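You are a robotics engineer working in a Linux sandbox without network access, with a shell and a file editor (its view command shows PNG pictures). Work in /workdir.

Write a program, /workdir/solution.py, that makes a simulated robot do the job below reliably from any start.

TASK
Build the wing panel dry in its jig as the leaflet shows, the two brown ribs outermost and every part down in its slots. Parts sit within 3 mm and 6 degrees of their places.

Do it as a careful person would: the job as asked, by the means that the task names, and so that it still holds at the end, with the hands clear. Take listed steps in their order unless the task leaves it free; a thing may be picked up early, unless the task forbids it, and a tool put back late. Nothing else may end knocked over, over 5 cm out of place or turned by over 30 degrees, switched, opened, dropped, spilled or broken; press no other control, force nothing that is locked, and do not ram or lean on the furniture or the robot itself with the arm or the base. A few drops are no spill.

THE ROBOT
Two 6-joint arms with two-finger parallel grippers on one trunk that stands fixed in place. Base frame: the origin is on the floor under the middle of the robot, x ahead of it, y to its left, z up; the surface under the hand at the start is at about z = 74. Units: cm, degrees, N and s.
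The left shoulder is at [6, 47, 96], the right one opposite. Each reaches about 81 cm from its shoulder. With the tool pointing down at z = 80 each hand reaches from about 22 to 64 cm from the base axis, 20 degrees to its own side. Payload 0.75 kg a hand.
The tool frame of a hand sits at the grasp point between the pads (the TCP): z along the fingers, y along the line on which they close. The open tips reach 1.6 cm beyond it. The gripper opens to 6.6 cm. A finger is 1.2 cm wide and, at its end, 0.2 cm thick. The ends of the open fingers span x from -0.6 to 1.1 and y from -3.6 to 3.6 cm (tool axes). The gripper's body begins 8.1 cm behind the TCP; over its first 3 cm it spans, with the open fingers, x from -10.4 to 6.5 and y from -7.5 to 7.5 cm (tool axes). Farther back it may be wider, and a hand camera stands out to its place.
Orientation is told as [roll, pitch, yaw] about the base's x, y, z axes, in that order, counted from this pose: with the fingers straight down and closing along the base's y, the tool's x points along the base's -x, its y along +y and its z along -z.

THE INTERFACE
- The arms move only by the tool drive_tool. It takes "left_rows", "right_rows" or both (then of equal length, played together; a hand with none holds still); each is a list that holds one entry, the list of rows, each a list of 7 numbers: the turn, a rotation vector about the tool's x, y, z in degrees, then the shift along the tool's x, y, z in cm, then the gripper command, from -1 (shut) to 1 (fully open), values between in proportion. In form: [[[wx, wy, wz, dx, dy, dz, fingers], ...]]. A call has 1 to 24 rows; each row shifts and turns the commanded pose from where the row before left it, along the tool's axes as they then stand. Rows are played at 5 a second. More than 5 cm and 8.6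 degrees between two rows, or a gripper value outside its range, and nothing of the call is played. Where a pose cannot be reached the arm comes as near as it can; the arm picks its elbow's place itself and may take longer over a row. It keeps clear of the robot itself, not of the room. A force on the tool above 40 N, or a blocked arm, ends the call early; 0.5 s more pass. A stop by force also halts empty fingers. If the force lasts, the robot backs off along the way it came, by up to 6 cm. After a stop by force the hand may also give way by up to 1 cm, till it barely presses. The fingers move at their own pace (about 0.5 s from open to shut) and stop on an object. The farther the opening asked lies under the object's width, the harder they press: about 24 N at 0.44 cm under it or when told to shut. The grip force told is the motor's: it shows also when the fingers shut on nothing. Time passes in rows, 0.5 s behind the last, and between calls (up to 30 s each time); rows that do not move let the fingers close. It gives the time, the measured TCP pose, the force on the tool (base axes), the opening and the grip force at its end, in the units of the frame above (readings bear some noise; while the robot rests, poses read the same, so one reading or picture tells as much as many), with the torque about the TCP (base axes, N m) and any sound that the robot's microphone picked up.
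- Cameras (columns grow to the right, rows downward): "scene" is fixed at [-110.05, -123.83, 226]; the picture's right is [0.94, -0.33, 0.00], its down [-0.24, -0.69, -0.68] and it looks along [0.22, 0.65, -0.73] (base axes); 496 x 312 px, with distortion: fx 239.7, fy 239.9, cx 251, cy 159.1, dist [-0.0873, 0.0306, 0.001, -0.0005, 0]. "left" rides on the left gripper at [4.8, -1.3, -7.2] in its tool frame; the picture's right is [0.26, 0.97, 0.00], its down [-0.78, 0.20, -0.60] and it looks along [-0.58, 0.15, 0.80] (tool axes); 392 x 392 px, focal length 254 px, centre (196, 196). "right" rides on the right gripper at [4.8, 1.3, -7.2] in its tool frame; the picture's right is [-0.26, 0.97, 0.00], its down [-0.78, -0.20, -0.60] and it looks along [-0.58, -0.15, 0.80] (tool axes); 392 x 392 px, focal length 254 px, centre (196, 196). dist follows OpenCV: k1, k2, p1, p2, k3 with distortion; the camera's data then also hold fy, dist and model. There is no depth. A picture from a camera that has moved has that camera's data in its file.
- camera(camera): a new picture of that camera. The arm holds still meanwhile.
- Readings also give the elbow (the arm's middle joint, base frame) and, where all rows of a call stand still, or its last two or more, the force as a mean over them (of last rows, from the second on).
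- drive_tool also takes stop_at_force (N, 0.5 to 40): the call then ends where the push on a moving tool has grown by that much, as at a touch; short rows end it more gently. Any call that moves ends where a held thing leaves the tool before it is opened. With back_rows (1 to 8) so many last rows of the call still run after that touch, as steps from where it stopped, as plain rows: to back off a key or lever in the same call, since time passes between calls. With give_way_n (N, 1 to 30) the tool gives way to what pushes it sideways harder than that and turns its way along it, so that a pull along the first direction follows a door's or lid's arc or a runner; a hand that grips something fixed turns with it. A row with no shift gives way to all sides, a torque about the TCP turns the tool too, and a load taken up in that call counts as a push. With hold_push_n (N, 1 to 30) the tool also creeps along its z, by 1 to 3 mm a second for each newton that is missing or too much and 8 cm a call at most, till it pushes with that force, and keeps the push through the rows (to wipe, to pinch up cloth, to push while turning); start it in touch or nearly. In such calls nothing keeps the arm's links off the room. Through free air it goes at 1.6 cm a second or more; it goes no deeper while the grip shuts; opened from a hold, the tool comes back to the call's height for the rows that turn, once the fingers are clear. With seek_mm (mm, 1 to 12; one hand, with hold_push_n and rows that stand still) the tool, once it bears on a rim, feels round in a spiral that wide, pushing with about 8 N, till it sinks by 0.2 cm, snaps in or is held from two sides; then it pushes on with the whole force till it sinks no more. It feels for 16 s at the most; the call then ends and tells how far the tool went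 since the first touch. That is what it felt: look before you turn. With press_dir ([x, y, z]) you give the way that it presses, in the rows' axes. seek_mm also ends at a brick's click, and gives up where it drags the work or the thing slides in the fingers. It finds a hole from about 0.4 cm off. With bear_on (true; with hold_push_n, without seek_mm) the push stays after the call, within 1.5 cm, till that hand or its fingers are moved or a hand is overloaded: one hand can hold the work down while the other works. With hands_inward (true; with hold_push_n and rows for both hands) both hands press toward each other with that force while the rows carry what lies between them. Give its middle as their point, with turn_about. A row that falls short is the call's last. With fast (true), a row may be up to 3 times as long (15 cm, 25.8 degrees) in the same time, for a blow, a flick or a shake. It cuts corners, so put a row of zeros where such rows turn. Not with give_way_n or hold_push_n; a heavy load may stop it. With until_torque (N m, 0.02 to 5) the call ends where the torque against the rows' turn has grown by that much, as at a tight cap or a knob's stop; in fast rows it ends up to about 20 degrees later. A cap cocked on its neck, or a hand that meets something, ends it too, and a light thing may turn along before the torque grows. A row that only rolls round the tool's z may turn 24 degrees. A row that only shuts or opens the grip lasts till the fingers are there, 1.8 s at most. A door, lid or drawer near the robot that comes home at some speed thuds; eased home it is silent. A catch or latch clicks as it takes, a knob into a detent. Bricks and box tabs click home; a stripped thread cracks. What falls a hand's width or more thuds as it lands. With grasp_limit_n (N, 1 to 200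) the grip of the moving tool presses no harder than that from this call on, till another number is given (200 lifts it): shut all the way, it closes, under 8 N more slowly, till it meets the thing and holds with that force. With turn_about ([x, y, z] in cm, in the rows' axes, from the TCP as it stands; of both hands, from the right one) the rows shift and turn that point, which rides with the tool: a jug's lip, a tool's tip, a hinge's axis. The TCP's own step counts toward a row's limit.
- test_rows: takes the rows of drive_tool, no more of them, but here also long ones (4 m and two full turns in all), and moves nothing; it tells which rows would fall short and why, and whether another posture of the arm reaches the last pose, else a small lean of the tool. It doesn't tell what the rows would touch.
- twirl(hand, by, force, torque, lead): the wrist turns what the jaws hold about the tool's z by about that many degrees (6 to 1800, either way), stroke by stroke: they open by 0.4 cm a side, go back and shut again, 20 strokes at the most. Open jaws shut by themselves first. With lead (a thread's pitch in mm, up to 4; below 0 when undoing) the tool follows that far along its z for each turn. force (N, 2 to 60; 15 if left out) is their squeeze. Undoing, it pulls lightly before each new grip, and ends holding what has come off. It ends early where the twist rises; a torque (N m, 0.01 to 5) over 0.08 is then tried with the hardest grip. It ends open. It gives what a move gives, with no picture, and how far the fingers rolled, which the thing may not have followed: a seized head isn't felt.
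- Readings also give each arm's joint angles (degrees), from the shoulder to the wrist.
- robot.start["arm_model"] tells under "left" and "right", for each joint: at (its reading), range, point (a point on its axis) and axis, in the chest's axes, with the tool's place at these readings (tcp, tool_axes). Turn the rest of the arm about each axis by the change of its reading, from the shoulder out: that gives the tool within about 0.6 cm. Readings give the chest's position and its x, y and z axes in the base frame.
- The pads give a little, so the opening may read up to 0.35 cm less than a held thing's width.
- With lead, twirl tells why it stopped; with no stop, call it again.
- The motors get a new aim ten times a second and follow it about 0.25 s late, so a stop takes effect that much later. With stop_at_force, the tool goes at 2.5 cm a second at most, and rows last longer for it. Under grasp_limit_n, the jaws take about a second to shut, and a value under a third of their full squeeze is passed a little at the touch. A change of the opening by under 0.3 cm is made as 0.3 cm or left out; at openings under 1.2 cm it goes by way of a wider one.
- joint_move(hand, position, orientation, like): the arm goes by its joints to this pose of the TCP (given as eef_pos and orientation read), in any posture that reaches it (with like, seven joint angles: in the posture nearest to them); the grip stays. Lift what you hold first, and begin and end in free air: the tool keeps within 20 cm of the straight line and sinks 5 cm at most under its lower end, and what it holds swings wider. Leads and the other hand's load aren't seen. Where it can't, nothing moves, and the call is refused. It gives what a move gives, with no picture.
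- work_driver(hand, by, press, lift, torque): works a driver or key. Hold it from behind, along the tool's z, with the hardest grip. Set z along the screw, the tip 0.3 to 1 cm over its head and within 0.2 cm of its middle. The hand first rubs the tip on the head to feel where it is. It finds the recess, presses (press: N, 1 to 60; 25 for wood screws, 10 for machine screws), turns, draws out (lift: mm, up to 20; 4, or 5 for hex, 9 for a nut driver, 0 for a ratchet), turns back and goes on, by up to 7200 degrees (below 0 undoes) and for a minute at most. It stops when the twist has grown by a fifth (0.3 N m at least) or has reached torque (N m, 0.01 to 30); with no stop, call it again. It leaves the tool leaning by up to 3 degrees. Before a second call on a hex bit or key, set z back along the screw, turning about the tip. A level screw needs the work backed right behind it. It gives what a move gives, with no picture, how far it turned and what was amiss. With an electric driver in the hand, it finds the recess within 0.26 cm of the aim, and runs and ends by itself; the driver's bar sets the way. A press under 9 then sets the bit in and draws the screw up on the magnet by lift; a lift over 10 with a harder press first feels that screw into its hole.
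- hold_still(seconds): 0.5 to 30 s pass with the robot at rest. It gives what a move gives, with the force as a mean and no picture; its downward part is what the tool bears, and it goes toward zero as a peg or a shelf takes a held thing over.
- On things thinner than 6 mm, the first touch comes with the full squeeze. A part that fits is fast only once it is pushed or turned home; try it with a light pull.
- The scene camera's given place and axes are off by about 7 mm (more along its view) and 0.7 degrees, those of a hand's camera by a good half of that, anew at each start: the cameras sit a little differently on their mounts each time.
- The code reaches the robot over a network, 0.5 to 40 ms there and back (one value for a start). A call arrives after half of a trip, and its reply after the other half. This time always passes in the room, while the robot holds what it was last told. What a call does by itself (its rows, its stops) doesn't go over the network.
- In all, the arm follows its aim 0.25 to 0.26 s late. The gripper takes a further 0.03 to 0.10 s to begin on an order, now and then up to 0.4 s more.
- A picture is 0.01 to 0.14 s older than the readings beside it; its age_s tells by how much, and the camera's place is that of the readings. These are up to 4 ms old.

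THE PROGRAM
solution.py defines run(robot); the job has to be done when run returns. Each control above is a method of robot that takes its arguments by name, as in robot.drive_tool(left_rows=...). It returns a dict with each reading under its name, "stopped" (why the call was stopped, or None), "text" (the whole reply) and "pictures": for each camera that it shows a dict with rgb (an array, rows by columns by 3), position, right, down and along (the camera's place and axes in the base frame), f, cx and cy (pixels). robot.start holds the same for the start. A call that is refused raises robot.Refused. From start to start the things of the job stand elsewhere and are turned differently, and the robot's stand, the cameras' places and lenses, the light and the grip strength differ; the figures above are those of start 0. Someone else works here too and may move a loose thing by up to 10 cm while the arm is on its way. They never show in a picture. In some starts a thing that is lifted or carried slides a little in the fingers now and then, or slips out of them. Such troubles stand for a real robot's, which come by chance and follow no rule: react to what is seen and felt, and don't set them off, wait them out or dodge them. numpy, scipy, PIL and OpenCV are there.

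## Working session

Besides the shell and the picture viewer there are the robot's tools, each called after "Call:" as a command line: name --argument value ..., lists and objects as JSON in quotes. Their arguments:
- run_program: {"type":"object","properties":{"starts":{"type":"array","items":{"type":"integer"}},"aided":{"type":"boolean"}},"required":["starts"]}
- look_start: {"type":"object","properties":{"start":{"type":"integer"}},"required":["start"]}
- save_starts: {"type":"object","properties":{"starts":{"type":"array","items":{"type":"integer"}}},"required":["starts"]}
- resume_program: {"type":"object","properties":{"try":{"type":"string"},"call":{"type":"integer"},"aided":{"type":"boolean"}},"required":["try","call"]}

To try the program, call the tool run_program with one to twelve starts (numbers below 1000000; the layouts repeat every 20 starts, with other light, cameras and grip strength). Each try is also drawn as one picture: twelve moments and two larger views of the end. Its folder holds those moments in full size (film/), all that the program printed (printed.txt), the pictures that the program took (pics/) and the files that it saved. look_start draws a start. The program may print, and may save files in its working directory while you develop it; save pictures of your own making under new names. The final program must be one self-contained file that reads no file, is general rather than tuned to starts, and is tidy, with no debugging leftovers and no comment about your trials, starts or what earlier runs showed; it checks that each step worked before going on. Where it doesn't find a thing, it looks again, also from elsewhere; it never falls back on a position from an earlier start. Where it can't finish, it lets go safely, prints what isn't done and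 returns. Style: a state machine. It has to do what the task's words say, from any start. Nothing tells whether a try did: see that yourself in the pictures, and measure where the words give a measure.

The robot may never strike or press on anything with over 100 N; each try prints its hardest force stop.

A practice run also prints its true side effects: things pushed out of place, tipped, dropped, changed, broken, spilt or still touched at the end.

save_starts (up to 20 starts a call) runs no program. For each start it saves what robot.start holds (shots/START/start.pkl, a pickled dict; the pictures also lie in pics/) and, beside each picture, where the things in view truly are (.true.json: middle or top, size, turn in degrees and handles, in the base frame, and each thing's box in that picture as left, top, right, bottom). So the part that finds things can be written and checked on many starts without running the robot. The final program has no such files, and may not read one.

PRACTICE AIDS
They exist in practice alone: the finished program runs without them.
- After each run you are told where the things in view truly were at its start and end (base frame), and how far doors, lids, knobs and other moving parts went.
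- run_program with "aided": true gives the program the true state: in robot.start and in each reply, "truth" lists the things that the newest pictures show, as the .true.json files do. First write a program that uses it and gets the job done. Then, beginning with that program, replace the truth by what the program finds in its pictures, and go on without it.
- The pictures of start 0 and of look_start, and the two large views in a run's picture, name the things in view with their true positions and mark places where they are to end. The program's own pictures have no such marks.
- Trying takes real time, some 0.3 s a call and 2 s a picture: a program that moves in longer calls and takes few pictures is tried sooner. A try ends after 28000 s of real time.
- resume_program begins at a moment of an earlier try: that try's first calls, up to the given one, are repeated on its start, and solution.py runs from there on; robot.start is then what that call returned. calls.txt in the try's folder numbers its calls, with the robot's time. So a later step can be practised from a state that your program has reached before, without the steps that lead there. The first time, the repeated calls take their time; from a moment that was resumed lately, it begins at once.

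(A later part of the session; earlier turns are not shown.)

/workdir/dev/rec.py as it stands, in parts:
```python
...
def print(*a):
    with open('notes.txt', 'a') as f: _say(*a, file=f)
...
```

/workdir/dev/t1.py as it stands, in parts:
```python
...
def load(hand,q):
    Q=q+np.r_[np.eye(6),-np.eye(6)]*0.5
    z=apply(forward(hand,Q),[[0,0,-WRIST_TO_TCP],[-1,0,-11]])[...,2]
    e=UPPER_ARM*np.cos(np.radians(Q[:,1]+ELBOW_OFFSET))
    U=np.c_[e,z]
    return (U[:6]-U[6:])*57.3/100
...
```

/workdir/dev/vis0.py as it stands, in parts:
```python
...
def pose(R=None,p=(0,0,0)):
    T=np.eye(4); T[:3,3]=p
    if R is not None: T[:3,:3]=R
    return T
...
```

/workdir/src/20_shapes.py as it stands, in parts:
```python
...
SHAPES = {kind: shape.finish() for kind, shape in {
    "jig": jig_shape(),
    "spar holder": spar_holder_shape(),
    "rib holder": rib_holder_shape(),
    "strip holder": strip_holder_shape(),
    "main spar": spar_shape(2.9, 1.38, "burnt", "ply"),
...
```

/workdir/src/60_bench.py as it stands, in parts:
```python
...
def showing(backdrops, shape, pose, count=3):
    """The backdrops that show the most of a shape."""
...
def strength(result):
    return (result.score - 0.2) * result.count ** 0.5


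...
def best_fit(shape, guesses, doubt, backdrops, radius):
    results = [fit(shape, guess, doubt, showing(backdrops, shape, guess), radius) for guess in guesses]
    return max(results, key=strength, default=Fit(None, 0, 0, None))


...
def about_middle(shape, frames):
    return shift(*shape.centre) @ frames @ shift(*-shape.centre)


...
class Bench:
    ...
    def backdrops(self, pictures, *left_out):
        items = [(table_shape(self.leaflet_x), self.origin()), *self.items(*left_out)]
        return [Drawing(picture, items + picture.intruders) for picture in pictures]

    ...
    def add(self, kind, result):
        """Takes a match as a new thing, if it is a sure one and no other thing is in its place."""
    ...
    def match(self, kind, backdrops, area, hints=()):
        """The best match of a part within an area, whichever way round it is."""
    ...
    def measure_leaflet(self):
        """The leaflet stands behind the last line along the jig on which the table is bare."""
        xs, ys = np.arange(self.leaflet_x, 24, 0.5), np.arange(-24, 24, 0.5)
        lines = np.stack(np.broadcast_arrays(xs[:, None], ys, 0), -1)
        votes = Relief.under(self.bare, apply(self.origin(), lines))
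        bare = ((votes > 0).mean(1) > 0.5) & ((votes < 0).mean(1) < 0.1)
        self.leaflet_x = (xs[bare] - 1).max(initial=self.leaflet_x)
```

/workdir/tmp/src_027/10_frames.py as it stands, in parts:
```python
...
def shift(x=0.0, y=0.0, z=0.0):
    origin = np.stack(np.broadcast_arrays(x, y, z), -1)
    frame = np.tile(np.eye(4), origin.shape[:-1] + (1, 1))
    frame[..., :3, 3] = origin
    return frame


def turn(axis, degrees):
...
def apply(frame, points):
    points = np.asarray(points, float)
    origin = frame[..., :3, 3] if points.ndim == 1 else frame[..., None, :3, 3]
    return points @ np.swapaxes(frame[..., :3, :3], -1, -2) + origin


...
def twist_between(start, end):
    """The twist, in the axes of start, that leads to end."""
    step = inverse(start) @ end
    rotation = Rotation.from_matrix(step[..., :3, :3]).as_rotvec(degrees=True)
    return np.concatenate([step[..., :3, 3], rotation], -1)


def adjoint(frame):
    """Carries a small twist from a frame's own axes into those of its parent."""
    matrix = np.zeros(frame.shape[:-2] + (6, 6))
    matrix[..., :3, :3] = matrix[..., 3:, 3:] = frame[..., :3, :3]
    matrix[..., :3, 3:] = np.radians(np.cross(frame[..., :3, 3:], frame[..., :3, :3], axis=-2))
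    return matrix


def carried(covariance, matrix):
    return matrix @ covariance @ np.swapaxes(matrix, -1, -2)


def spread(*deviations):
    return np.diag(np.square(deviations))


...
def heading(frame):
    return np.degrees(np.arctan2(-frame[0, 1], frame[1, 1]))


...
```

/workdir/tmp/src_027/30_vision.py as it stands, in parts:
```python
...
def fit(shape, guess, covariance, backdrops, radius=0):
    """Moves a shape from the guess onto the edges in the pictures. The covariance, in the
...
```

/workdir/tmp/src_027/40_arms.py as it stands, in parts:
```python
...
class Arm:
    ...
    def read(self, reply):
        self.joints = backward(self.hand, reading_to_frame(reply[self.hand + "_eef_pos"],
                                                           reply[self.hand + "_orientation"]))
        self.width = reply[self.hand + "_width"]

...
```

```bash
cd /workdir; cat src/70_plan.py
```

```text
# ---------------------------------------------------------------- planning

def seats(x, ys, z=0.0):
    return [shift(x, y, RAIL_Z + z) for y in ys]


# The leaflet's steps: which part goes where in the jig, and its way in, as
# points (toward the tail, above the seat) at which the hand is brought to rest.
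Step = namedtuple("Step", "kind seats way_in")
STEPS = [Step("main spar", seats(MAIN_X, [0]), [(0, 1.8), (0, 0.9)]),
         Step("rear spar", seats(REAR_X, [0]), [(0, 1.8), (0, 0.9)]),
         Step("end rib", seats(-0.97, STATIONS[[0, -1]]), [(0, 3.15), (0, 1.7), (0, 0.7)]),
         Step("foam rib", seats(-0.97, STATIONS[1:-1]), [(0, 3.15), (0, 1.7), (0, 0.7)]),
         Step("servo mount", seats(-0.25, [-7.5, 7.5]),
              [(0.15, 3.3), (0.12, 2.45), (-0.15, 2.2), (-0.12, 1.3)]),
         Step("carbon tube", seats(-6.09, [0], 1.66), [(0, 1.35)]),
         Step("stringer", seats(1.47, [0], 1.57), [(0, 1.1)]),
         Step("leading edge", seats(-8.6, [0]), [(-0.15, 2.6), (-0.08, 1.45), (0, 0.7)]),
         Step("trailing edge", seats(7.63, [0]), [(0.12, 1.55), (0.03, 0.95)])]
LAYER = {"main spar": 0, "rear spar": 0, "end rib": 1, "foam rib": 1, "servo mount": 1}
BAYS = STATIONS[:-1] + 2.5
FINGERTIP = shift(0.36, 0, TIP)
PUT_PLAY, TIGHT_PLAY, PICK_PLAY, HANDOVER_PLAY = 0.2, 0.4, 1.1, 1.9
GRAZING, RESTING = 0.1, 0.35
HOVER, STANDOFF = 4.0, 8.0

# A grasp's frame is that of the tool in the part's axes.
Grasps = namedtuple("Grasps", "frames widths costs")
Grip = namedtuple("Grip", "arm frame width")


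def pinches(across, width, spots, cost=0.0):
    """Grasps that close along the y of the frame across, with the fingertips at (x, z) spots."""
    along, height, lean, flip = np.array([(*spot, lean, flip) for spot in spots
                                          for lean in (0, -12, 12, -24, 24, -33, 33, -42, 42)
                                          for flip in (0, 180)]).T
    frames = (across @ shift(along, 0, height + 0.4 * np.abs(np.sin(np.radians(lean))))
              @ turn("y", lean) @ turn("z", flip) @ DOWN @ inverse(FINGERTIP))
    return Grasps(frames, np.full(len(lean), width), cost + (lean / 40) ** 2 + (along / 9) ** 2)


def strip_pinches(width, height, base=np.eye(4), cost=0.0):
    return pinches(base @ turn("z", 90), width,
                   [(y + aside, height) for y in BAYS for aside in (0, -1.2, 1.2)], cost)


def rolled_pinches(kind, *rolls):
    """Grasps across a strip that lies rolled about its length."""
    for roll in rolls:
        corners = apply(turn("y", roll), SHAPES[kind].vertices)
        low, high = corners.min(0), corners.max(0)
        yield strip_pinches(high[0] - low[0], 0.05,
                            turn("y", -roll) @ shift((low[0] + high[0]) / 2, 0, low[2]), 1.0)


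def grasps_of(kind, families):
    """Joins families of grasps; those cost more that bring the part right before the lens."""
    frames, widths, costs = map(np.concatenate, zip(*families))
    lenses = apply(frames, (CAMERA_MOUNT["left"] + CAMERA_MOUNT["right"])[:3, 3] / 2)
    distances = cKDTree(SHAPES[kind].outline(0.5)).query(lenses)[0]
    return Grasps(frames, widths, costs + np.maximum(5 - distances, 0))


RIB_PINCHES = [pinches(np.eye(4), 0.6, [(1.35, 1.0), (-1.9, 1.0)]),
               pinches(np.eye(4), 0.6, [(1.35, 1.6), (-1.9, 1.7)], 0.5),
               *(pinches(shift(z=1.47) @ turn("x", side), 2.94, [(-3.95, -0.25), (-1.3, -0.25)], 1.0)
                 for side in (90, -90))]
GRASPS = {kind: grasps_of(kind, families) for kind, families in {
    "main spar": [strip_pinches(0.5, 1.3), *rolled_pinches("main spar", 90, -90, 180)],
    "rear spar": [strip_pinches(0.5, 0.55), strip_pinches(0.5, 1.1, cost=6.0),
                  *rolled_pinches("rear spar", 90, -90, 180)],
    "end rib": RIB_PINCHES,
    "foam rib": RIB_PINCHES,
    "servo mount": [pinches(np.eye(4), 1.2, [(-1.0, 1.1)]),
                    pinches(np.eye(4), 1.2, [(-1.0, 1.6), (-0.5, 1.6)], 0.5),
                    pinches(shift(-1.0) @ turn("z", 90), 2.34, [(0, 1.3)], 0.5),
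                    *(pinches(shift(z=0.125) @ turn("x", side), 0.25, [(2.3, 0.8)], 1.0)
                      for side in (90, -90)),
                    pinches(turn("x", 180), 4.2, [(-1.0, -0.8), (1.0, -0.8)], 1.0)],
    "carbon tube": [strip_pinches(1.0, 0.15)],
    "stringer": [strip_pinches(0.6, 0.05), *rolled_pinches("stringer", 90, -90)],
    "leading edge": [strip_pinches(1.8, 0.45), *rolled_pinches("leading edge", 90, -142)],
    "trailing edge": [strip_pinches(3.8, 0.0), *rolled_pinches("trailing edge", 165),
                      *(strip_pinches(3.8, -0.1, shift(1.9) @ turn("y", -roll) @ shift(-1.85), roll / 8)
                        for roll in (8, 15))],
}.items()}
# Points on each part at which the fingertips may press it down. Where the
# fourth number is not zero they stand beside it and push that way along x first.
RIB_CRESTS = [(-3.8, 0, 2.97, 0), (-1.2, 0, 2.94, 0), (1.0, 0, 2.66, 0), (3.9, 0, 2.03, 0)]
STRIP_CRESTS = {"main spar": [(0, 2.9, 0)], "rear spar": [(0, 1.8, 0)], "carbon tube": [(0, 1.0, 0)],
                "stringer": [(0, 0.8, 0)], "leading edge": [(0.5, 2.09, 0)],
                "trailing edge": [(-1.2, 1.1, 0), (1.2, 0.45, 0), (2.1, -0.2, -1), (-1.9, 0.9, 1)]}
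PRESS_POINTS = {"end rib": RIB_CRESTS, "foam rib": RIB_CRESTS, "servo mount": [(-1.0, 0, 2.9, 0)],
                **{kind: [(x, y, z, way) for y in (*BAYS, -10, 10) for x, z, way in crests]
                   for kind, crests in STRIP_CRESTS.items()}}


def effort(arm, tools, openings, relief, overlap=GRAZING):
    """How hard it is to work with the hand at these frames; infinite where it cannot, or where
    it would stay higher than that by more than the overlap."""
    cost = np.full(tools.shape[:-2], np.inf)
    joints = arm.solve(tools)
    usable = joint_room(joints) > 0
    joints, tools = joints[usable], tools[usable]
    openings = np.broadcast_to(openings, cost.shape)[usable]
    above = arm.solve(shift(z=HOVER) @ tools)
    room = np.minimum(joint_room(joints), joint_room(above))
    gap, margin = np.concatenate([relief.grasp_gaps(tools[k:k + 2000], openings[k:k + 2000])
                                  for k in range(0, len(tools) + 1, 2000)], 1)
    cost[usable] = np.where((room > 0) & (gap > -overlap) & (np.abs(above - joints).max(1) < 35),
                            2 * np.exp(-np.abs(room) / 6) + (joints[:, 3] / 90) ** 2
                            + np.clip(0.3 - margin, 0, 1) * 2, np.inf)
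    return cost


def pressing(thing, place, arms, relief):
    """How best to set the shut fingertips on a part that lies a little off its place, if that
    can help: the arm, its tool frame, and the way that the fingertips then have to go."""
    points, sideways = np.split(np.array(PRESS_POINTS[thing.kind]), [3], 1)
    spots, homes, pushes = apply(thing.pose, points), apply(place, points), sideways * place[:3, 0]
    need = (spots - homes)[:, 2] + 4 * (((homes - spots) * pushes).sum(1) - 0.15 * norm(pushes))
    spots -= 0.8 * pushes
    k, yaw, tilt = (values.ravel() for values in np.meshgrid(
        np.arange(len(spots)), np.arange(0, 360, 15), np.arange(-40, 41, 8)))
    tools = shift(*spots[k].T) @ turn("z", yaw) @ turn("x", tilt) @ DOWN @ inverse(FINGERTIP)
    lengthwise = tools[:, :3, 0] @ thing.pose[:3, np.argmax(thing.shape.high - thing.shape.low)]
    costs = (np.array([effort(arm, tools, 0.0, relief) for arm in arms]) + (tilt / 30) ** 2
             + np.where(sideways[k, 0], 1 - lengthwise ** 2, lengthwise ** 2)
             + (norm(spots - thing.middle)[k] / 9) ** 2 - 8 * need[k])
    hand, best = np.unravel_index(costs.argmin(), costs.shape)
    if not np.isfinite(costs[hand, best]) or need[k[best]] < 0.12:
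        return None
    return arms[hand], tools[best], (homes - spots)[k[best]]


def resting_places(thing, relief, bare):
    """Poses between the two arms in which a part would stand on a flat, free surface."""
    x, y, yaw = np.meshgrid(np.arange(26, 50, 1.0), np.arange(-30, 31, 2.0), np.arange(0, 360, 15))
    poses = shift(x.ravel(), y.ravel()) @ turn("z", yaw.ravel())
    low, high = thing.shape.low[:2] - 0.5, thing.shape.high[:2] + 0.5
    x, y = np.meshgrid(*(np.linspace(a, b, int(b - a) + 2) for a, b in zip(low, high)))
    footprint = apply(poses, np.c_[x.ravel(), y.ravel(), np.zeros(x.size)])
    heights = relief.under(relief.wide, footprint).max(1)
    under = relief.under(relief.exact, footprint)
    firm = np.where(heights > TABLE_Z + 0.01, (under > heights[:, None] - 0.01).all(1),
                    (relief.under(bare, footprint) > 0).all(1))
    poses[:, 2, 3] = heights
    poses = poses[firm & (heights < TABLE_Z + PLATE_Z + 0.01)]
    return poses[RANDOM.permutation(len(poses))[:500]]


def seatings(kind):
    """The poses, in the axes of its seat, in which a part may be let go, and what each costs.
    A trailing edge may have its thin side raised, which lets the hand reach farther."""
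    if kind != "trailing edge":
        return [(np.eye(4), 0.0)] + [(HALF_TURN, 0.0)] * (kind in REVERSIBLE)
    corner = SHAPES[kind].low[0]
    return [(shift(corner + roll / 47, 0, height) @ turn("y", -roll) @ shift(-corner),
             roll / 3 + 4 * height) for roll in (0, 7, 14, 21, 28) for height in (0, 0.45)]


def hand_gaps(grip, grasps):
    """For each grasp, how much room is to spare between the hand that comes to take a part
    and the hand that holds it and then draws back."""
    backing = grip.frame @ shift(z=np.arange(0, -4.1, -0.4))
    fingers = apply(backing, both_fingers(FINGER_POINTS, grip.width + 0.5)).reshape(-1, 3)
    body = apply(backing[::5], BODY_POINTS).reshape(-1, 3)
    tools = grasps.frames @ shift(z=[[0], [-1.5], [-3]])
    coming = both_fingers(FINGER_POINTS[::2], grasps.widths + HANDOVER_PLAY)
    return np.min([distance_to(fingers, tools, coming, 2) - 0.7,
                   distance_to(body, tools, coming, 3) - 2,
                   distance_to(np.r_[fingers[::5], body], tools, BODY_POINTS, 3) - 2], (0, 1))


def meeting_pose(thing, grips, relief, count=20000):
    """A pose of a part in the air between the arms at which both can have these grips on it."""
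    poses = shift(*RANDOM.uniform((28, -14, 82), (48, 14, 98), (count, 3)).T)
    poses[:, :3, :3] = Rotation.from_quat(RANDOM.standard_normal((count, 4))).as_matrix()
    poses = poses @ shift(*-thing.shape.centre)
    cost, apart = 0.15 * (apply(poses, thing.shape.centre)[:, 2] - TABLE_Z), 0
    for arm, frame, _ in grips:
        joints = arm.solve(poses @ frame @ shift(z=[[0], [-STANDOFF]]))
        room = joint_room(joints).min(0)
        strain = 3 * np.exp(-np.abs(room) / 12) + (joints[0, :, 3] / 70) ** 2
        cost += np.where(room > 6, strain, np.inf)
        apart += SIDE[arm.hand] * apply(poses @ frame, [0, 0, -WRIST_TO_TCP])[:, 1]
    cost[apart < 16] = np.inf
    points = np.concatenate([thing.shape.outline(1.5),
                             *(apply(grip.frame, hand_points(FULL_OPENING)) for grip in grips)])
    for k in np.argsort(cost)[:300]:
        if np.isfinite(cost[k]) and relief.travel_gap(poses[k], points) > 2:
            return poses[k]
    return None


class Plan:
    """The cheapest way of a part to one of the free seats, if need be by way of a resting place
    or of the other hand."""

    REGRASP, HANDOVER, EASY, DEAD_END = 5.0, 14.0, 7.0, 1000.0

    def __init__(self, thing, free_seats, arms, bench, variety):
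        self.thing, self.arms, self.bench, self.relief = thing, arms, bench, bench.relief(thing)
        self.grasps = GRASPS[thing.kind]
        self.costs = self.grasps.costs + RANDOM.uniform(0, variety, len(self.grasps.costs))
        self.seats, self.targets, self.ahead = [], np.zeros((0, 4, 4)), np.zeros(0)
        for seat in free_seats:
            for pose, cost in seatings(thing.kind):
                self.offer([bench.calibration.jig() @ seat @ pose], [cost], seat)
        self.holding = (self.efforts(self.targets, PUT_PLAY) + self.ahead[:, None]).min(1)
        sunk = max(0, TABLE_Z - apply(thing.pose, thing.shape.vertices)[:, 2].min())
        for overlap, self.play in product((GRAZING, RESTING), (PICK_PLAY, TIGHT_PLAY)):
            picking = self.efforts(shift(z=[sunk]) @ thing.pose, self.play, overlap)[:, 0]
            if np.isfinite(picking).any():
                break
        self.offer(shift(z=[sunk + 0.6]) @ thing.pose, [2 * self.DEAD_END], None)
        if (picking + self.holding).min() > self.EASY:
            self.offer_resting_places()
        total = picking + self.holding
        at_best = picking + self.HANDOVER + self.holding[::-1].min(1, keepdims=True)
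        for hand, k in zip(*np.unravel_index(np.argsort(at_best, None)[:30], at_best.shape)):
            if at_best[hand, k] + 1 < total.min():
                handed_over = picking[hand, k] + self.takings(self.grip_of(hand, k)).min()
                total[hand, k] = min(total[hand, k], handed_over)
        self.cost = total.min()
        self.grip = self.grip_of(*np.unravel_index(total.argmin(), total.shape))

    def grip_of(self, hand, k):
        return Grip(self.arms[hand], self.grasps.frames[k], self.grasps.widths[k])

    def efforts(self, poses, play, overlap=GRAZING):
        """The cost of each arm, pose and grasp, for poses that are about equally upright."""
        cost = np.full((len(self.arms), len(poses), len(self.costs)), np.inf)
        downward = (self.grasps.frames[:, :3, 2] @ poses[:, 2, :3].T < -0.45).any(1)
        cost[..., downward] = [effort(arm, poses[:, None] @ self.grasps.frames[downward],
                                      self.grasps.widths[downward] + play, self.relief, overlap)
                               for arm in self.arms]
        return cost + self.costs / 2

    def offer(self, targets, ahead, seat):
        self.targets, self.ahead = np.r_[self.targets, targets], np.r_[self.ahead, ahead]
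        self.seats += [seat] * len(targets)

    def offer_resting_places(self):
        places = np.concatenate([resting_places(self.thing, self.relief, self.bench.bare),
                                 self.bench.free_slots(self.thing)])
        resting = self.efforts(places, PICK_PLAY)
        for _ in range(2):
            ahead = (resting + self.holding[:, None]).min((0, 2), initial=np.inf) + self.REGRASP
            self.holding = np.minimum(self.holding, (resting + ahead[:, None]).min(1, initial=np.inf))
        self.offer(places, np.minimum(ahead, self.DEAD_END), None)

    def takings(self, grip):
        """What it costs to go on with each grasp of the other hand, from this grip."""
        costs = self.HANDOVER + self.holding[1 - self.arms.index(grip.arm)]
        useful = np.isfinite(costs)
        gaps = hand_gaps(grip, Grasps(*(column[useful] for column in self.grasps)))
        costs[useful] += np.where(gaps > 0, 4 * np.maximum(1 - gaps, 0), np.inf)
        return costs

    def destination(self, grip, seating):
        """Where best to put the part, held like this: its pose, and its seat if it is one.
        There is no pose if it had better go into the other hand."""
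        for afresh in (False, True):
            if afresh:
                self.offer_resting_places()
            total = self.ahead + effort(grip.arm, self.targets @ grip.frame, grip.width + PUT_PLAY,
                                        self.relief, RESTING)
            total[[seat is not None and not seating for seat in self.seats]] = np.inf
            k = total.argmin()
            if total[k] < self.DEAD_END:
                break
        if seating and total[k] > self.HANDOVER and total[k] > self.takings(grip).min():
            return None, None
        if not np.isfinite(total[k]):
            raise Interrupted("there is no place to put the part")
        return self.targets[k], self.seats[k]

    def meeting(self, grip):
        """A pose in the air at which the other hand can take the part over, and its grip.
        Asked again, it prefers another grasp."""
        hand, costs = 1 - self.arms.index(grip.arm), self.takings(grip) + self.costs / 2
        for k in np.argsort(costs)[:min(12, np.isfinite(costs).sum())]:
            pose = meeting_pose(self.thing, (grip, self.grip_of(hand, k)), self.relief)
            if pose is not None:
                self.costs[k] += 6
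                return pose, self.grip_of(hand, k)
        raise Interrupted("the hands cannot meet on the part")
```

```bash
cd /workdir; cat dev/offline.py; cat > tmp/t10.py <<'EOF'
exec(open('/workdir/dev/offline.py').read())
S,b,P=pickle.load(open('/workdir/tmp/d149.pkl','rb')); T=pickle.load(open('/workdir/tmp/le149.pkl','rb'))
b.fallen.add('leading edge'); b.measure_leaflet(); print(b.leaflet_x); sh=SHAPES['leading edge']
print('true',apply(T,sh.centre),T[2,:3],heading(T))
def scan(sh,T,bk,rad):
    doubt=carried(spread(.3,.3,.3,1,8,1),adjoint(shift(*sh.centre)))
    G=T@about_middle(sh,(turn('z',[[0],[180]])@turn('y',np.arange(0,360,30))).reshape(-1,4,4))
    return [fit(sh,g,doubt,bk,rad) for g in G]
sets=((697,701,np.clip(np.array([55,-16])+[[-13],[13]],*b.area())),(704,715,np.clip(np.array([55,-16])+[[-21],[21]],*b.area())),(720,739,b.area()),(744,763,b.area()))
for k in map(int,sys.argv[1:]):
    lo,hi,area=sets[k]
    Q=[p for p in P if lo<=p.n<=hi]; bk=b.backdrops(Q); t0=time.time()
    r=b.match('leading edge',bk,area); tr=best_fit(sh,[T],spread(.1,.1,.1,.3,1,.3),bk,0)
    pickle.dump(r.pose,open(f'/workdir/tmp/r149_{k}.pkl','wb'))
    print(lo,len(Q),'true',round(tr.score,2),tr.count,'found',round(r.score,2),r.count,r.count and twist_between(T,r.pose),round(time.time()-t0))
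    for rad in (0,6):
        t0=time.time()
        R=scan(sh,r.pose,showing(bk,sh,r.pose,4),rad)
        for q in sorted(R,key=lambda q:-q.score)[:4]: print('   ',rad,round(q.score,2),q.count,round(strength(q),1),twist_between(T@shift(*sh.centre),q.pose@shift(*sh.centre)))
        print('   t',round(time.time()-t0))
EOF
(python3 tmp/t10.py 0 2 > tmp/o1.txt 2>&1 &  python3 tmp/t10.py 1 3 > tmp/o2.txt 2>&1; wait); cat tmp/o1.txt tmp/o2.txt
```

```text
exec(open('/workdir/dev/lib.py').read())
def cam_frame(d):
    T=shift(*d['position']); T[:3,:3]=Rotation.from_matrix(np.array([d['right'],d['down'],d['along']]).T).as_matrix(); return T
def load_pics(run,start):
    S=pickle.load(open(f'/workdir/shots/{start}/start.pkl','rb')); cal=Calibration()
    mount={h:inverse(forward(h,read_q(S,h)))@cam_frame(S['pictures'][h]) for h in HANDS}
    P=[]
    for f in sorted(glob.glob(f'/workdir/runs/{run:03d}_start{start}/pics/*.json'),key=lambda f:int(f.split('/')[-1].split('_')[0])):
        n,h=f.split('/')[-1][:-5].split('_')
        if int(n)==0 or h=='scene': continue
        q=backward(h,cam_frame(json.load(open(f)))@inverse(mount[h]))
        p=Picture(cv2.imread(f[:-4]+'png')[:,:,::-1],h,q,6.6,cal); p.n=int(n); P.append(p)
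    b=Bench(cal); i=0
    while not b.find_jig(P[i]): i+=1
    i+=1
    while cal.count('left')<7: b.learn_from(P[i]); i+=1
    return S,b,P,i
20.0
true [ 59.38 -16.14  78.34] [0.34 0.21 0.92] 56.114691885481434
697 3 true 0.55 311 found 0.57 419 [ -0.41   0.07   0.04  80.93  -0.08 160.62] 77
    0 0.56 419 7.3 [  0.51   0.09  -0.43  81.14  -0.13 160.55]
    0 0.53 312 5.8 [ 0.04  0.03 -0.26  0.16 -0.98 -0.09]
    0 0.5 289 5.0 [-0.02  0.01 -0.2  -0.02  0.02 -0.12]
    0 0.44 311 4.3 [  -0.1    -0.02   -0.35 -179.65    0.21   11.14]
   t 2
    6 0.56 419 7.4 [  0.51   0.08  -0.43  80.96  -0.13 160.64]
    6 0.53 310 5.8 [ 0.04  0.04 -0.27  0.14 -0.92 -0.09]
    6 0.51 314 5.4 [ 0.02  0.01 -0.24  0.26  0.45 -0.05]
    6 0.49 311 5.2 [ 0.07  0.06 -0.37 -0.02 -2.41 -0.17]
   t 6
720 9 true 0.47 496 found 0.39 521 [   0.29   -0.07    1.65 -178.11    0.54   21.07] 38
    0 0.49 571 6.8 [-0.02 -0.01 -0.08 -0.03 -0.52 -0.15]
    0 0.48 572 6.8 [-0.02 -0.01 -0.08 -0.05 -0.11 -0.15]
    0 0.44 442 5.1 [  0.6   -0.03  -0.33   0.59 137.13   0.06]
    0 0.42 484 4.9 [  -0.     -0.04   -0.69 -177.95    0.6    21.81]
   t 2
    6 0.51 480 6.8 [  0.51  -0.01  -0.26  76.08   0.26 162.87]
    6 0.49 573 6.9 [-0.02 -0.01 -0.07 -0.04 -0.52 -0.15]
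    6 0.47 568 6.4 [-0.02 -0.01 -0.08 -0.01 -0.01 -0.15]
    6 0.45 478 5.5 [   0.     -0.05   -0.7  -177.75    0.59   22.69]
   t 7
20.0
true [ 59.38 -16.14  78.34] [0.34 0.21 0.92] 56.114691885481434
704 5 true 0.53 480 found 0.44 493 [   0.06   -0.15    1.16   -0.24 -174.04   -0.3 ] 108
    0 0.44 493 5.4 [  -0.05   -0.17   -1.1    -0.25 -174.14   -0.45]
    0 0.4 319 3.6 [-0.39 -0.5  -1.84  0.11 21.89 -0.14]
    0 0.37 468 3.6 [ -0.02  -0.24  -0.91   8.69   0.14 179.65]
    0 0.37 469 3.6 [  -0.09   -0.08   -0.71 -179.86    0.1     7.03]
   t 2
    6 0.46 335 4.7 [-0.23 -0.53 -1.99 -0.32 11.17 -0.11]
    6 0.45 289 4.2 [-0.38 -0.49 -1.86  0.22 20.93 -0.19]
    6 0.44 437 5.0 [  -0.05   -0.19   -1.09   -0.28 -174.54   -0.5 ]
    6 0.42 507 5.0 [  -0.06   -0.13   -1.09   -0.15 -173.61   -0.47]
   t 8
744 9 true 0.53 310 found 0.56 416 [ 0.03  0.   -0.01  0.36 -0.96 -0.07] 34
    0 0.55 371 6.8 [-0.    0.01  0.01  0.3  -0.64 -0.1 ]
    0 0.55 341 6.4 [-0.    0.01  0.02  0.38 -2.49 -0.07]
    0 0.43 445 4.9 [   0.      0.07   -0.11    0.22 -102.79   -0.16]
    0 0.42 422 4.5 [   0.02    0.08   -0.07    0.2  -106.02   -0.15]
   t 2
    6 0.55 371 6.8 [-0.    0.01  0.01  0.3  -0.63 -0.1 ]
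    6 0.54 371 6.5 [-0.    0.02  0.03  0.36 -2.23 -0.09]
    6 0.46 347 4.8 [  0.52  -0.02  -0.24  76.83  -0.33 162.74]
    6 0.42 448 4.7 [   0.      0.07   -0.11    0.27 -102.64   -0.18]
   t 5
```

```bash
cd /workdir; sed -n 630,720p runs/029_start149/calls.txt | cut -c1-170; cat dev/rec.py
```

```text
630 1167.4 s drive_tool
631 1168.3 s drive_tool
632 1170.2 s drive_tool
633 1171.0 s drive_tool
634 1171.7 s drive_tool
635 1172.8 s drive_tool
636 1174.9 s drive_tool
637 1178.1 s drive_tool
638 1178.8 s drive_tool
639 1179.9 s drive_tool
640 1181.7 s drive_tool
641 1182.5 s joint_move
642 1185.8 s drive_tool
643 1185.8 s camera
644 1187.5 s drive_tool
645 1187.5 s camera
646 1192.6 s drive_tool
647 1192.6 s camera
648 1226.7 s drive_tool
649 1226.7 s camera
650 1229.5 s drive_tool
651 1229.5 s camera
652 1231.8 s drive_tool
653 1231.8 s camera
654 1237.2 s drive_tool
655 1239.9 s drive_tool
656 1245.3 s drive_tool
657 1247.4 s drive_tool
658 1247.4 s camera
659 1250.0 s drive_tool
660 1250.0 s camera
661 1285.4 s drive_tool
662 1287.1 s drive_tool
663 1291.6 s drive_tool
664 1291.6 s camera
665 1294.0 s drive_tool
666 1294.0 s camera
667 1299.3 s drive_tool
668 1299.3 s camera
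669 1303.0 s drive_tool
670 1303.0 s camera
671 1306.0 s drive_tool
672 1306.0 s camera
673 1311.4 s drive_tool
674 1314.1 s drive_tool
675 1319.3 s drive_tool
676 1319.3 s camera
677 1322.0 s drive_tool
678 1322.0 s camera
679 1325.9 s drive_tool
680 1325.9 s camera
681 1331.7 s drive_tool
682 1333.2 s drive_tool
683 1333.2 s camera
684 1368.5 s drive_tool
685 1370.7 s drive_tool
686 1373.8 s drive_tool
687 1373.8 s camera
688 1378.2 s drive_tool
689 1378.2 s camera
690 1381.5 s drive_tool
691 1381.5 s camera
692 1387.4 s drive_tool
693 1389.5 s drive_tool
694 1389.5 s camera
695 1395.0 s drive_tool
696 1395.0 s camera
697 1400.2 s drive_tool
698 1404.1 s drive_tool
699 1404.1 s camera
700 1406.9 s drive_tool
701 1406.9 s camera
702 1412.0 s drive_tool
703 1412.0 s camera
704 1417.7 s drive_tool
705 1419.0 s drive_tool
706 1419.0 s camera
707 1453.5 s drive_tool
708 1458.8 s drive_tool
709 1458.8 s camera
710 1462.3 s drive_tool
711 1462.3 s camera
712 1468.2 s drive_tool
713 1470.1 s drive_tool
714 1470.1 s camera
715 1475.8 s drive_tool
716 1475.8 s camera
717 1480.1 s drive_tool
718 1480.1 s camera
719 1485.5 s drive_tool
720 1488.2 s drive_tool


# ---- development only
import pickle as _pickle, time as _time, traceback as _tb
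_say = print
def print(*a):
    with open('notes.txt', 'a') as f: _say(*a, file=f)
class _Recorder:
    def __init__(s, robot):
        s.r = robot; s.start = robot.start; s.Refused = robot.Refused; s.n = 0; s.clock = 0
        s.f = open('log.pkl', 'wb'); _pickle.dump(('start', {}, robot.start), s.f)
    def __getattr__(s, name):
        def call(**k):
            try: r = getattr(s.r, name)(**k)
            except s.Refused as e:
                _pickle.dump((name, k, str(e)), s.f); print('REFUSED', name, e); raise
            s.n += 1; s.clock = r.get('clock', s.clock)
            _pickle.dump((name, k, r), s.f); s.f.flush()
            if r.get('stopped'): print('  STOPPED', s.n, r['stopped'])
            return r
        return call
_plain_run = run
def run(robot):
    rec = _Recorder(robot); b = Builder(rec); np.set_printoptions(suppress=True, precision=2, linewidth=200)
    if 'watch' in globals(): watch(b, rec)
    try: b.run()
    except Exception: print(_tb.format_exc()); _say(_tb.format_exc()[-700:])
    _say('seated', sum(t.seat is not None for t in b.bench.things), 'troubles', open('notes.txt').read().count('TROUBLE'), b.reason, 'calls', rec.n, 'clock', rec.clock, 'cpu', round(_time.process_time()))
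    _pickle.dump(dict(values=b.calibration.values, sightings=b.calibration.sightings, expected=b.calibration.expected, covariance=b.calibration.covariance,
                      things=[(t.kind, t.pose) for t in b.bench.things], bare=b.bench.bare.astype(np.float16)), open('end.pkl', 'wb'))
```

```bash
cd /workdir; cat src/50_room.py; sed -n 120,228p src/10_frames.py
```

```text
# ---------------------------------------------------------------- free room

class Relief:
    """The height of everything on the table, for keeping clear of it."""

    CELL, CORNER, CELLS = 0.2, np.array([0.0, -100.0]), (500, 950)
    ROBOT_FRONT, ROBOT_TOP = 19.0, 96.0
    LEAFLET_SIDE, LEAFLET_SLOPE, LEAFLET_HEIGHT = 30.0, 1.9, 26.4

    def __init__(self, items, leaflet_foot, clutter):
        self.exact = np.full(self.CELLS, TABLE_Z, np.float32)
        tops = []
        for shape, pose in items:
            vertices = apply(pose, shape.vertices)
            upward = np.flatnonzero(shape.normals @ pose[2, :3] > 0.1)
            tops += [vertices[shape.faces[k]] for k in upward]
        for corners in sorted(tops, key=lambda corners: corners[:, 2].max()):
            cells = (corners[:, 1::-1] - self.CORNER[::-1]) / self.CELL
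            cv2.fillPoly(self.exact, [np.round(cells * 16).astype(np.int32)],
                         float(corners[:, 2].max()), 8, 4)
        self.over_table = np.maximum(self.grown(1.6), TABLE_Z + clutter)
        x, y = self.centres()
        local = inverse(leaflet_foot)
        behind, across = (local[k, 0] * x + local[k, 1] * y + local[k, 3] for k in (0, 1))
        board = (np.minimum(behind * self.LEAFLET_SLOPE, self.LEAFLET_HEIGHT)
                 * (np.abs(across) < self.LEAFLET_SIDE))
        self.exact = np.maximum(self.exact, TABLE_Z + board).astype(np.float32)
        self.exact[(x < self.ROBOT_FRONT) & (np.abs(y) < 58)] = self.ROBOT_TOP
        self.near, self.wide = self.grown(0.2), self.grown(0.8)
        self.roomy = np.maximum(self.grown(1.6), self.over_table)

    @classmethod
    def centres(cls):
        return (cls.CORNER[0] + cls.CELL * np.arange(cls.CELLS[0])[:, None],
                cls.CORNER[1] + cls.CELL * np.arange(cls.CELLS[1]))

    def grown(self, radius):
        size = 2 * round(radius / self.CELL) + 1
        return cv2.dilate(self.exact, cv2.getStructuringElement(cv2.MORPH_ELLIPSE, (size, size)))

    @classmethod
    def under(cls, heights, points):
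        cells = np.round((points[..., :2] - cls.CORNER) / cls.CELL).astype(int)
        return heights[np.clip(cells[..., 0], 0, cls.CELLS[0] - 1),
                       np.clip(cells[..., 1], 0, cls.CELLS[1] - 1)]

    def gap(self, heights, frames, points):
        points = apply(frames, points)
        return (points[..., 2] - self.under(heights, points)).min(-1)

    def grasp_gaps(self, tools, openings):
        """The room under a hand at work: as it is, and were its fingers a little off."""
        fingers = both_fingers(FINGER_POINTS, openings)
        body = self.gap(self.wide, tools, BODY_POINTS) - 0.5
        return np.minimum(body, [self.gap(heights, tools, fingers)
                                 for heights in (self.exact, self.near)])

    def travel_gap(self, tools, points):
        return self.gap(self.roomy, tools, points)

    def is_free(self, tools, points):
        """Whether a way keeps clear of everything. It may start and end close to something, but
        being close to the leaflet or the trunk does not let it come closer to the table."""
        share = np.linspace(0, 1, len(tools))
        for heights in (self.over_table, self.roomy):
            gaps = self.gap(heights, tools, points)
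            first, last = (gap - 0.1 + (8 - 3 * min(gap, 0)) * share for gap in gaps[[0, -1]])
            if (gaps < np.minimum(np.minimum(first, last[::-1]), 1.5)).any():
                return False
        return True


def hand_points(opening):
    return np.r_[both_fingers(FINGER_POINTS[::4], opening), BODY_POINTS]


def arm_points(arm, joints):
    """Points on the hand and along the forearm."""
    tool = arm.calibration.tool(arm.hand, joints)
    elbow = apply(shoulder(arm.hand) @ turn("z", -SIDE[arm.hand] * joints[0])
                  @ turn("y", joints[1] + ELBOW_OFFSET), [0, 0, UPPER_ARM])
    return np.r_[apply(tool, hand_points(arm.opening)),
                 np.linspace(apply(tool, [0, 0, -WRIST_TO_TCP]), elbow, 10)]


def distance_to(obstacle, tools, points, far=20):
    """The least distance from points that ride with each tool frame to the obstacle's points;
    infinite if that is far."""
    return cKDTree(obstacle).query(apply(tools, points), distance_upper_bound=far)[0].min(-1)


def detours(arm, start, goal, share):
    """Tool frames along ever wider ways between two sets of joint angles. The wrist rises and
    draws in on the way; with a dwell it does so before it sets out."""
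    usual = [(0, 0, 0), (3, 0, 0), (3, 4, 0), (7, 2, 0), (7, 9, 0), (5, 0, 0.1),
             (13, 5, 0), (13, 14, 0)]
    for lift, pull, dwell in [*usual, *RANDOM.uniform((2, -7, 0), (24, 22, 0.3), (60, 3))]:
        progress = np.clip((share - dwell) / (1 - 2 * dwell), 0, 1)
        direct = arm.calibration.tool(arm.hand, start + progress[:, None] * (goal - start))
        wrists = apply(direct, [0, 0, -WRIST_TO_TCP])
        inward = (shoulder(arm.hand)[:3, 3] - wrists) * [1, 1, 0]
        wrists += np.sin(np.pi * share)[:, None] ** 0.6 * (pull * inward / norm(inward)[:, None]
                                                           + [0, 0, lift])
        swing = heading(direct[-1]) - heading(direct[0])
        rest = twist_between(direct[0], turn("z", -swing) @ direct[-1]) * [0, 0, 0, 1, 1, 1]
        level = [turn("z", progress * angle) @ direct[0] @ from_twist(progress[:, None] * rest)
                 for angle in (swing - 360 * np.sign(swing), swing)]
        for tools in (*level, direct):
            tools[:, :3, 3] = wrists
            yield tools @ shift(z=WRIST_TO_TCP)


def route(arm, goal, relief, points, obstacle):
    """A dense joint path that keeps the points, which ride with the tool, clear of everything."""
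    start, share = arm.joints, np.linspace(0, 1, 61)
    ends = arm.calibration.tool(arm.hand, np.array([start, goal]))
    room = min(0, joint_room(start), joint_room(goal)) - 2
    apart = min(5, distance_to(obstacle, ends, points).min() - 0.5)
    for tools in detours(arm, start, goal, share):
        path = arm.solve(tools)
        if (joint_room(path).min() > room and np.abs(np.diff(path, axis=0)).max() < 15
                and relief.is_free(tools, points)
                and distance_to(obstacle, tools, points).min() > apart):
            return path
    return None


def viewpoints(arm, points, distances, relief, obstacle, count=4000):
    """Random joint angles that aim the hand's camera at the points, and how well each shows
    each point: not at all, or the better the nearer and steeper."""
    uniform = RANDOM.uniform
    mount = arm.calibration.mount(arm.hand)
    tools = (turn("z", uniform(-180, 180, count)) @ turn("y", 55 * uniform(0, 1, count) ** 0.6)
             @ turn("z", uniform(-180, 180, count)) @ DOWN)
    ray = np.c_[uniform(-0.2, 0.2, count), uniform(-0.5, 0.1, count), np.ones(count)]
    aim = apply(mount, ray * (uniform(*distances, count) / norm(ray))[:, None])
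    share = uniform(0, 1, (count, 1)) ** 0.5
    targets = share * RANDOM.choice(points, count) + (1 - share) * points.mean(0)
    tools[:, :3, 3] = targets - np.einsum("nij,nj->ni", tools[:, :3, :3], aim)
    joints = arm.solve(tools)
    usable = (joint_room(joints) > 4) & (np.abs(joints[:, 3]) < 80)
    usable[usable] = relief.travel_gap(tools[usable], hand_points(FULL_OPENING)) > 1.5
    usable[usable] = distance_to(obstacle, tools[usable], hand_points(FULL_OPENING)) > 7
    cameras = tools[usable] @ mount
    seen = apply(inverse(cameras), points)
    pixels = np.round(project(seen)).astype(int)
    x, y = np.moveaxis(np.clip(pixels, 0, SIZE - 1), -1, 0)
    shown = (np.abs(pixels - MIDDLE) < MIDDLE - 10).all(-1) & ~finger_mask(mount, FULL_OPENING, 8)[y, x]
    rays = (cameras[:, None, :3, 3] - points) / norm(seen)[..., None]
    sight = points[:, None] + rays[:, :, None] * np.arange(2.5, 20, 3)[:, None]
    shown &= cKDTree(obstacle).query(sight, distance_upper_bound=2)[0].min(-1) > 1.9
    steepness = (cameras[:, 2, 3:] - points[:, 2]) / norm(seen)
    return joints[usable], (shown * np.minimum(1, steepness / 0.75) ** 2
                            * np.minimum(1, np.mean(distances) / norm(seen)) ** 2)
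def backward(hand, tool):
    """The joint angles for a tool frame; the arm is stretched where it is out of reach."""
    sign = -SIDE[hand]
    wrist = inverse(shoulder(hand)) @ tool @ shift(z=-WRIST_TO_TCP)
    x, y, z = np.moveaxis(wrist[..., :3, 3], -1, 0)
    cosine = (x * x + y * y + z * z - UPPER_ARM ** 2 - FOREARM ** 2) / (2 * UPPER_ARM * FOREARM)
    bend = np.arccos(np.clip(cosine, -1, 1))
    azimuth = np.arctan2(y, x)
    lift = (np.arctan2(np.hypot(x, y), z)
            - np.arctan2(FOREARM * np.sin(bend), UPPER_ARM + FOREARM * np.cos(bend)))
    m = turn("y", -np.degrees(lift + bend)) @ turn("z", -np.degrees(azimuth)) @ wrist
    angles = np.stack([sign * azimuth, lift, bend,
                       sign * np.arctan2(m[..., 1, 2], m[..., 0, 2]),
                       np.arccos(np.clip(m[..., 2, 2], -1, 1)),
                       sign * np.arctan2(m[..., 2, 1], -m[..., 2, 0])], -1)
    return np.degrees(angles) + [0, -ELBOW_OFFSET, ELBOW_OFFSET, 0, 0, 0]


def joint_room(joints):
    """Degrees left to the nearest joint limit; below zero where a pose is not to be used."""
    return np.minimum(joints - JOINT_LOW, JOINT_HIGH - joints).min(-1)


class Calibration:
    """Where the hands and their cameras truly are, learnt from pictures of the jig.

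    Each arm has 18 errors: of the camera's mount, of its joint readings and of
    its shoulder. The last three values are the place of the jig.
    """

    ARM_DEVIATION = [0.3, 0.3, 0.55] + [0.5] * 3 + [0.7] * 3 + [2.5] * 3 + [0.7, 0.4, 0.5] + [0.5] * 3
    SLICE = {"left": slice(0, 18), "right": slice(18, 36)}
    PICTURE_NOISE = spread(0.025, 0.025, 0.025, 0.06, 0.06, 0.06)

    def __init__(self):
        self.prior = spread(*self.ARM_DEVIATION * 2, 10, 10, 10)
        self.forget()

    def forget(self):
        self.covariance = self.prior
        self.expected = np.zeros(39)
        self.values = np.zeros(39)
        self.sightings = []

    def base(self, hand, values):
        mounted = shoulder(hand)
        return mounted @ from_twist(values[self.SLICE[hand]][12:]) @ inverse(mounted)

    def tool(self, hand, joints, values=None):
        values = self.values if values is None else values
        return self.base(hand, values) @ forward(hand, joints + values[self.SLICE[hand]][6:12])

    def joints(self, hand, tool):
        nominal = inverse(self.base(hand, self.values)) @ tool
        return backward(hand, nominal) - self.values[self.SLICE[hand]][6:12]

    def mount(self, hand, values=None):
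        values = self.values if values is None else values
        return CAMERA_MOUNT[hand] @ from_twist(values[self.SLICE[hand]][:6])

    def camera(self, hand, joints, values=None):
        return self.tool(hand, joints, values) @ self.mount(hand, values)

    def jig(self, values=None):
        x, y, yaw = (self.values if values is None else values)[36:]
        return shift(x, y, TABLE_Z) @ turn("z", yaw)

    def guess_jig(self, pose):
        self.values[36:] = self.expected[36:] = pose[0, 3], pose[1, 3], heading(pose)

    def jig_in_camera(self, hand, joints, values=None):
        return inverse(self.camera(hand, joints, values)) @ self.jig(values)

    def jacobian(self, hand, joints):
        """How the jig's frame in a picture moves with each of the values."""
        now = self.jig_in_camera(hand, joints)
        columns = np.zeros(now.shape[:-2] + (6, 39))
        for k in np.r_[self.SLICE[hand], 36:39]:
            moved = self.jig_in_camera(hand, joints, self.values + 0.01 * np.eye(39)[k])
            columns[..., k] = twist_between(now, moved) / 0.01
        return columns

    def picture_noise(self, hand, joints):
        return carried(self.PICTURE_NOISE, adjoint(inverse(self.jig_in_camera(hand, joints))))

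    def doubt(self, hand, joints):
        """The covariance of the jig's frame as this camera should see it."""
        return (carried(self.covariance, self.jacobian(hand, joints))
                + self.picture_noise(hand, joints))

    def learn(self, hand, joints, seen, covariance):
        """Takes in the jig's frame as seen in one picture, and solves for all values anew."""
        weight = np.linalg.inv(covariance + self.picture_noise(hand, joints))
        self.sightings.append((hand, joints, seen, weight, self.jacobian(hand, joints)))
        for patience in (np.inf, 60, 20):
            normal = np.linalg.inv(self.prior)
            pull = normal @ (self.expected - self.values)
            for hand, joints, seen, weight, jacobian in self.sightings:
                miss = twist_between(self.jig_in_camera(hand, joints), seen)
                trust = 1 / max(1.0, miss @ weight @ miss / patience)
                normal += trust * jacobian.T @ weight @ jacobian
                pull += trust * jacobian.T @ weight @ miss
            self.covariance = np.linalg.inv(normal)
            self.values = self.values + self.covariance @ pull

    def count(self, hand):
        return sum(sighting[0] == hand for sighting in self.sightings)
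```

```bash
cd /workdir; ls runs/029_start149 runs/029_start149/film; ls runs/029_start149/pics | sed -n '1,4p;200,260p' | tr '\n' ' '; cat runs/029_start149/printed.txt
```

```text
runs/029_start149:
calls.txt
film
film.png
pics
printed.txt
solution.py

runs/029_start149/film:
00_0s.png
01_64s.png
02_104s.png
03_208s.png
04_324s.png
05_502s.png
06_688s.png
07_946s.png
08_1165s.png
09_1454s.png
10_1729s.png
11_2143s.png
000_left.json 000_left.png 000_right.json 000_right.png 602_left.png 606_right.json 606_right.png 608_right.json 608_right.png 610_right.json 610_right.png 621_right.json 621_right.png 624_left.json 624_left.png 634_right.json 634_right.png 635_left.json 635_left.png 639_right.json 639_right.png 641_right.json 641_right.png 644_right.json 644_right.png 655_right.json 655_right.png 658_left.json 658_left.png 672_right.json 672_right.png 673_left.json 673_left.png 677_right.json 677_right.png 679_right.json 679_right.png 682_right.json 682_right.png 697_right.json 697_right.png 699_right.json 699_right.png 701_right.json 701_right.png 704_right.json 704_right.png 706_right.json 706_right.png 708_right.json 708_right.png 713_left.json 713_left.png 715_left.json 715_left.png 720_right.json 720_right.png 722_right.json 722_right.png 724_right.json 724_right.png 726_right.json 726_right.png 728_right.json 728_right.png Not done, since the leading edge is not where it was. Not in place: leading edge (1), trailing edge (1).
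```

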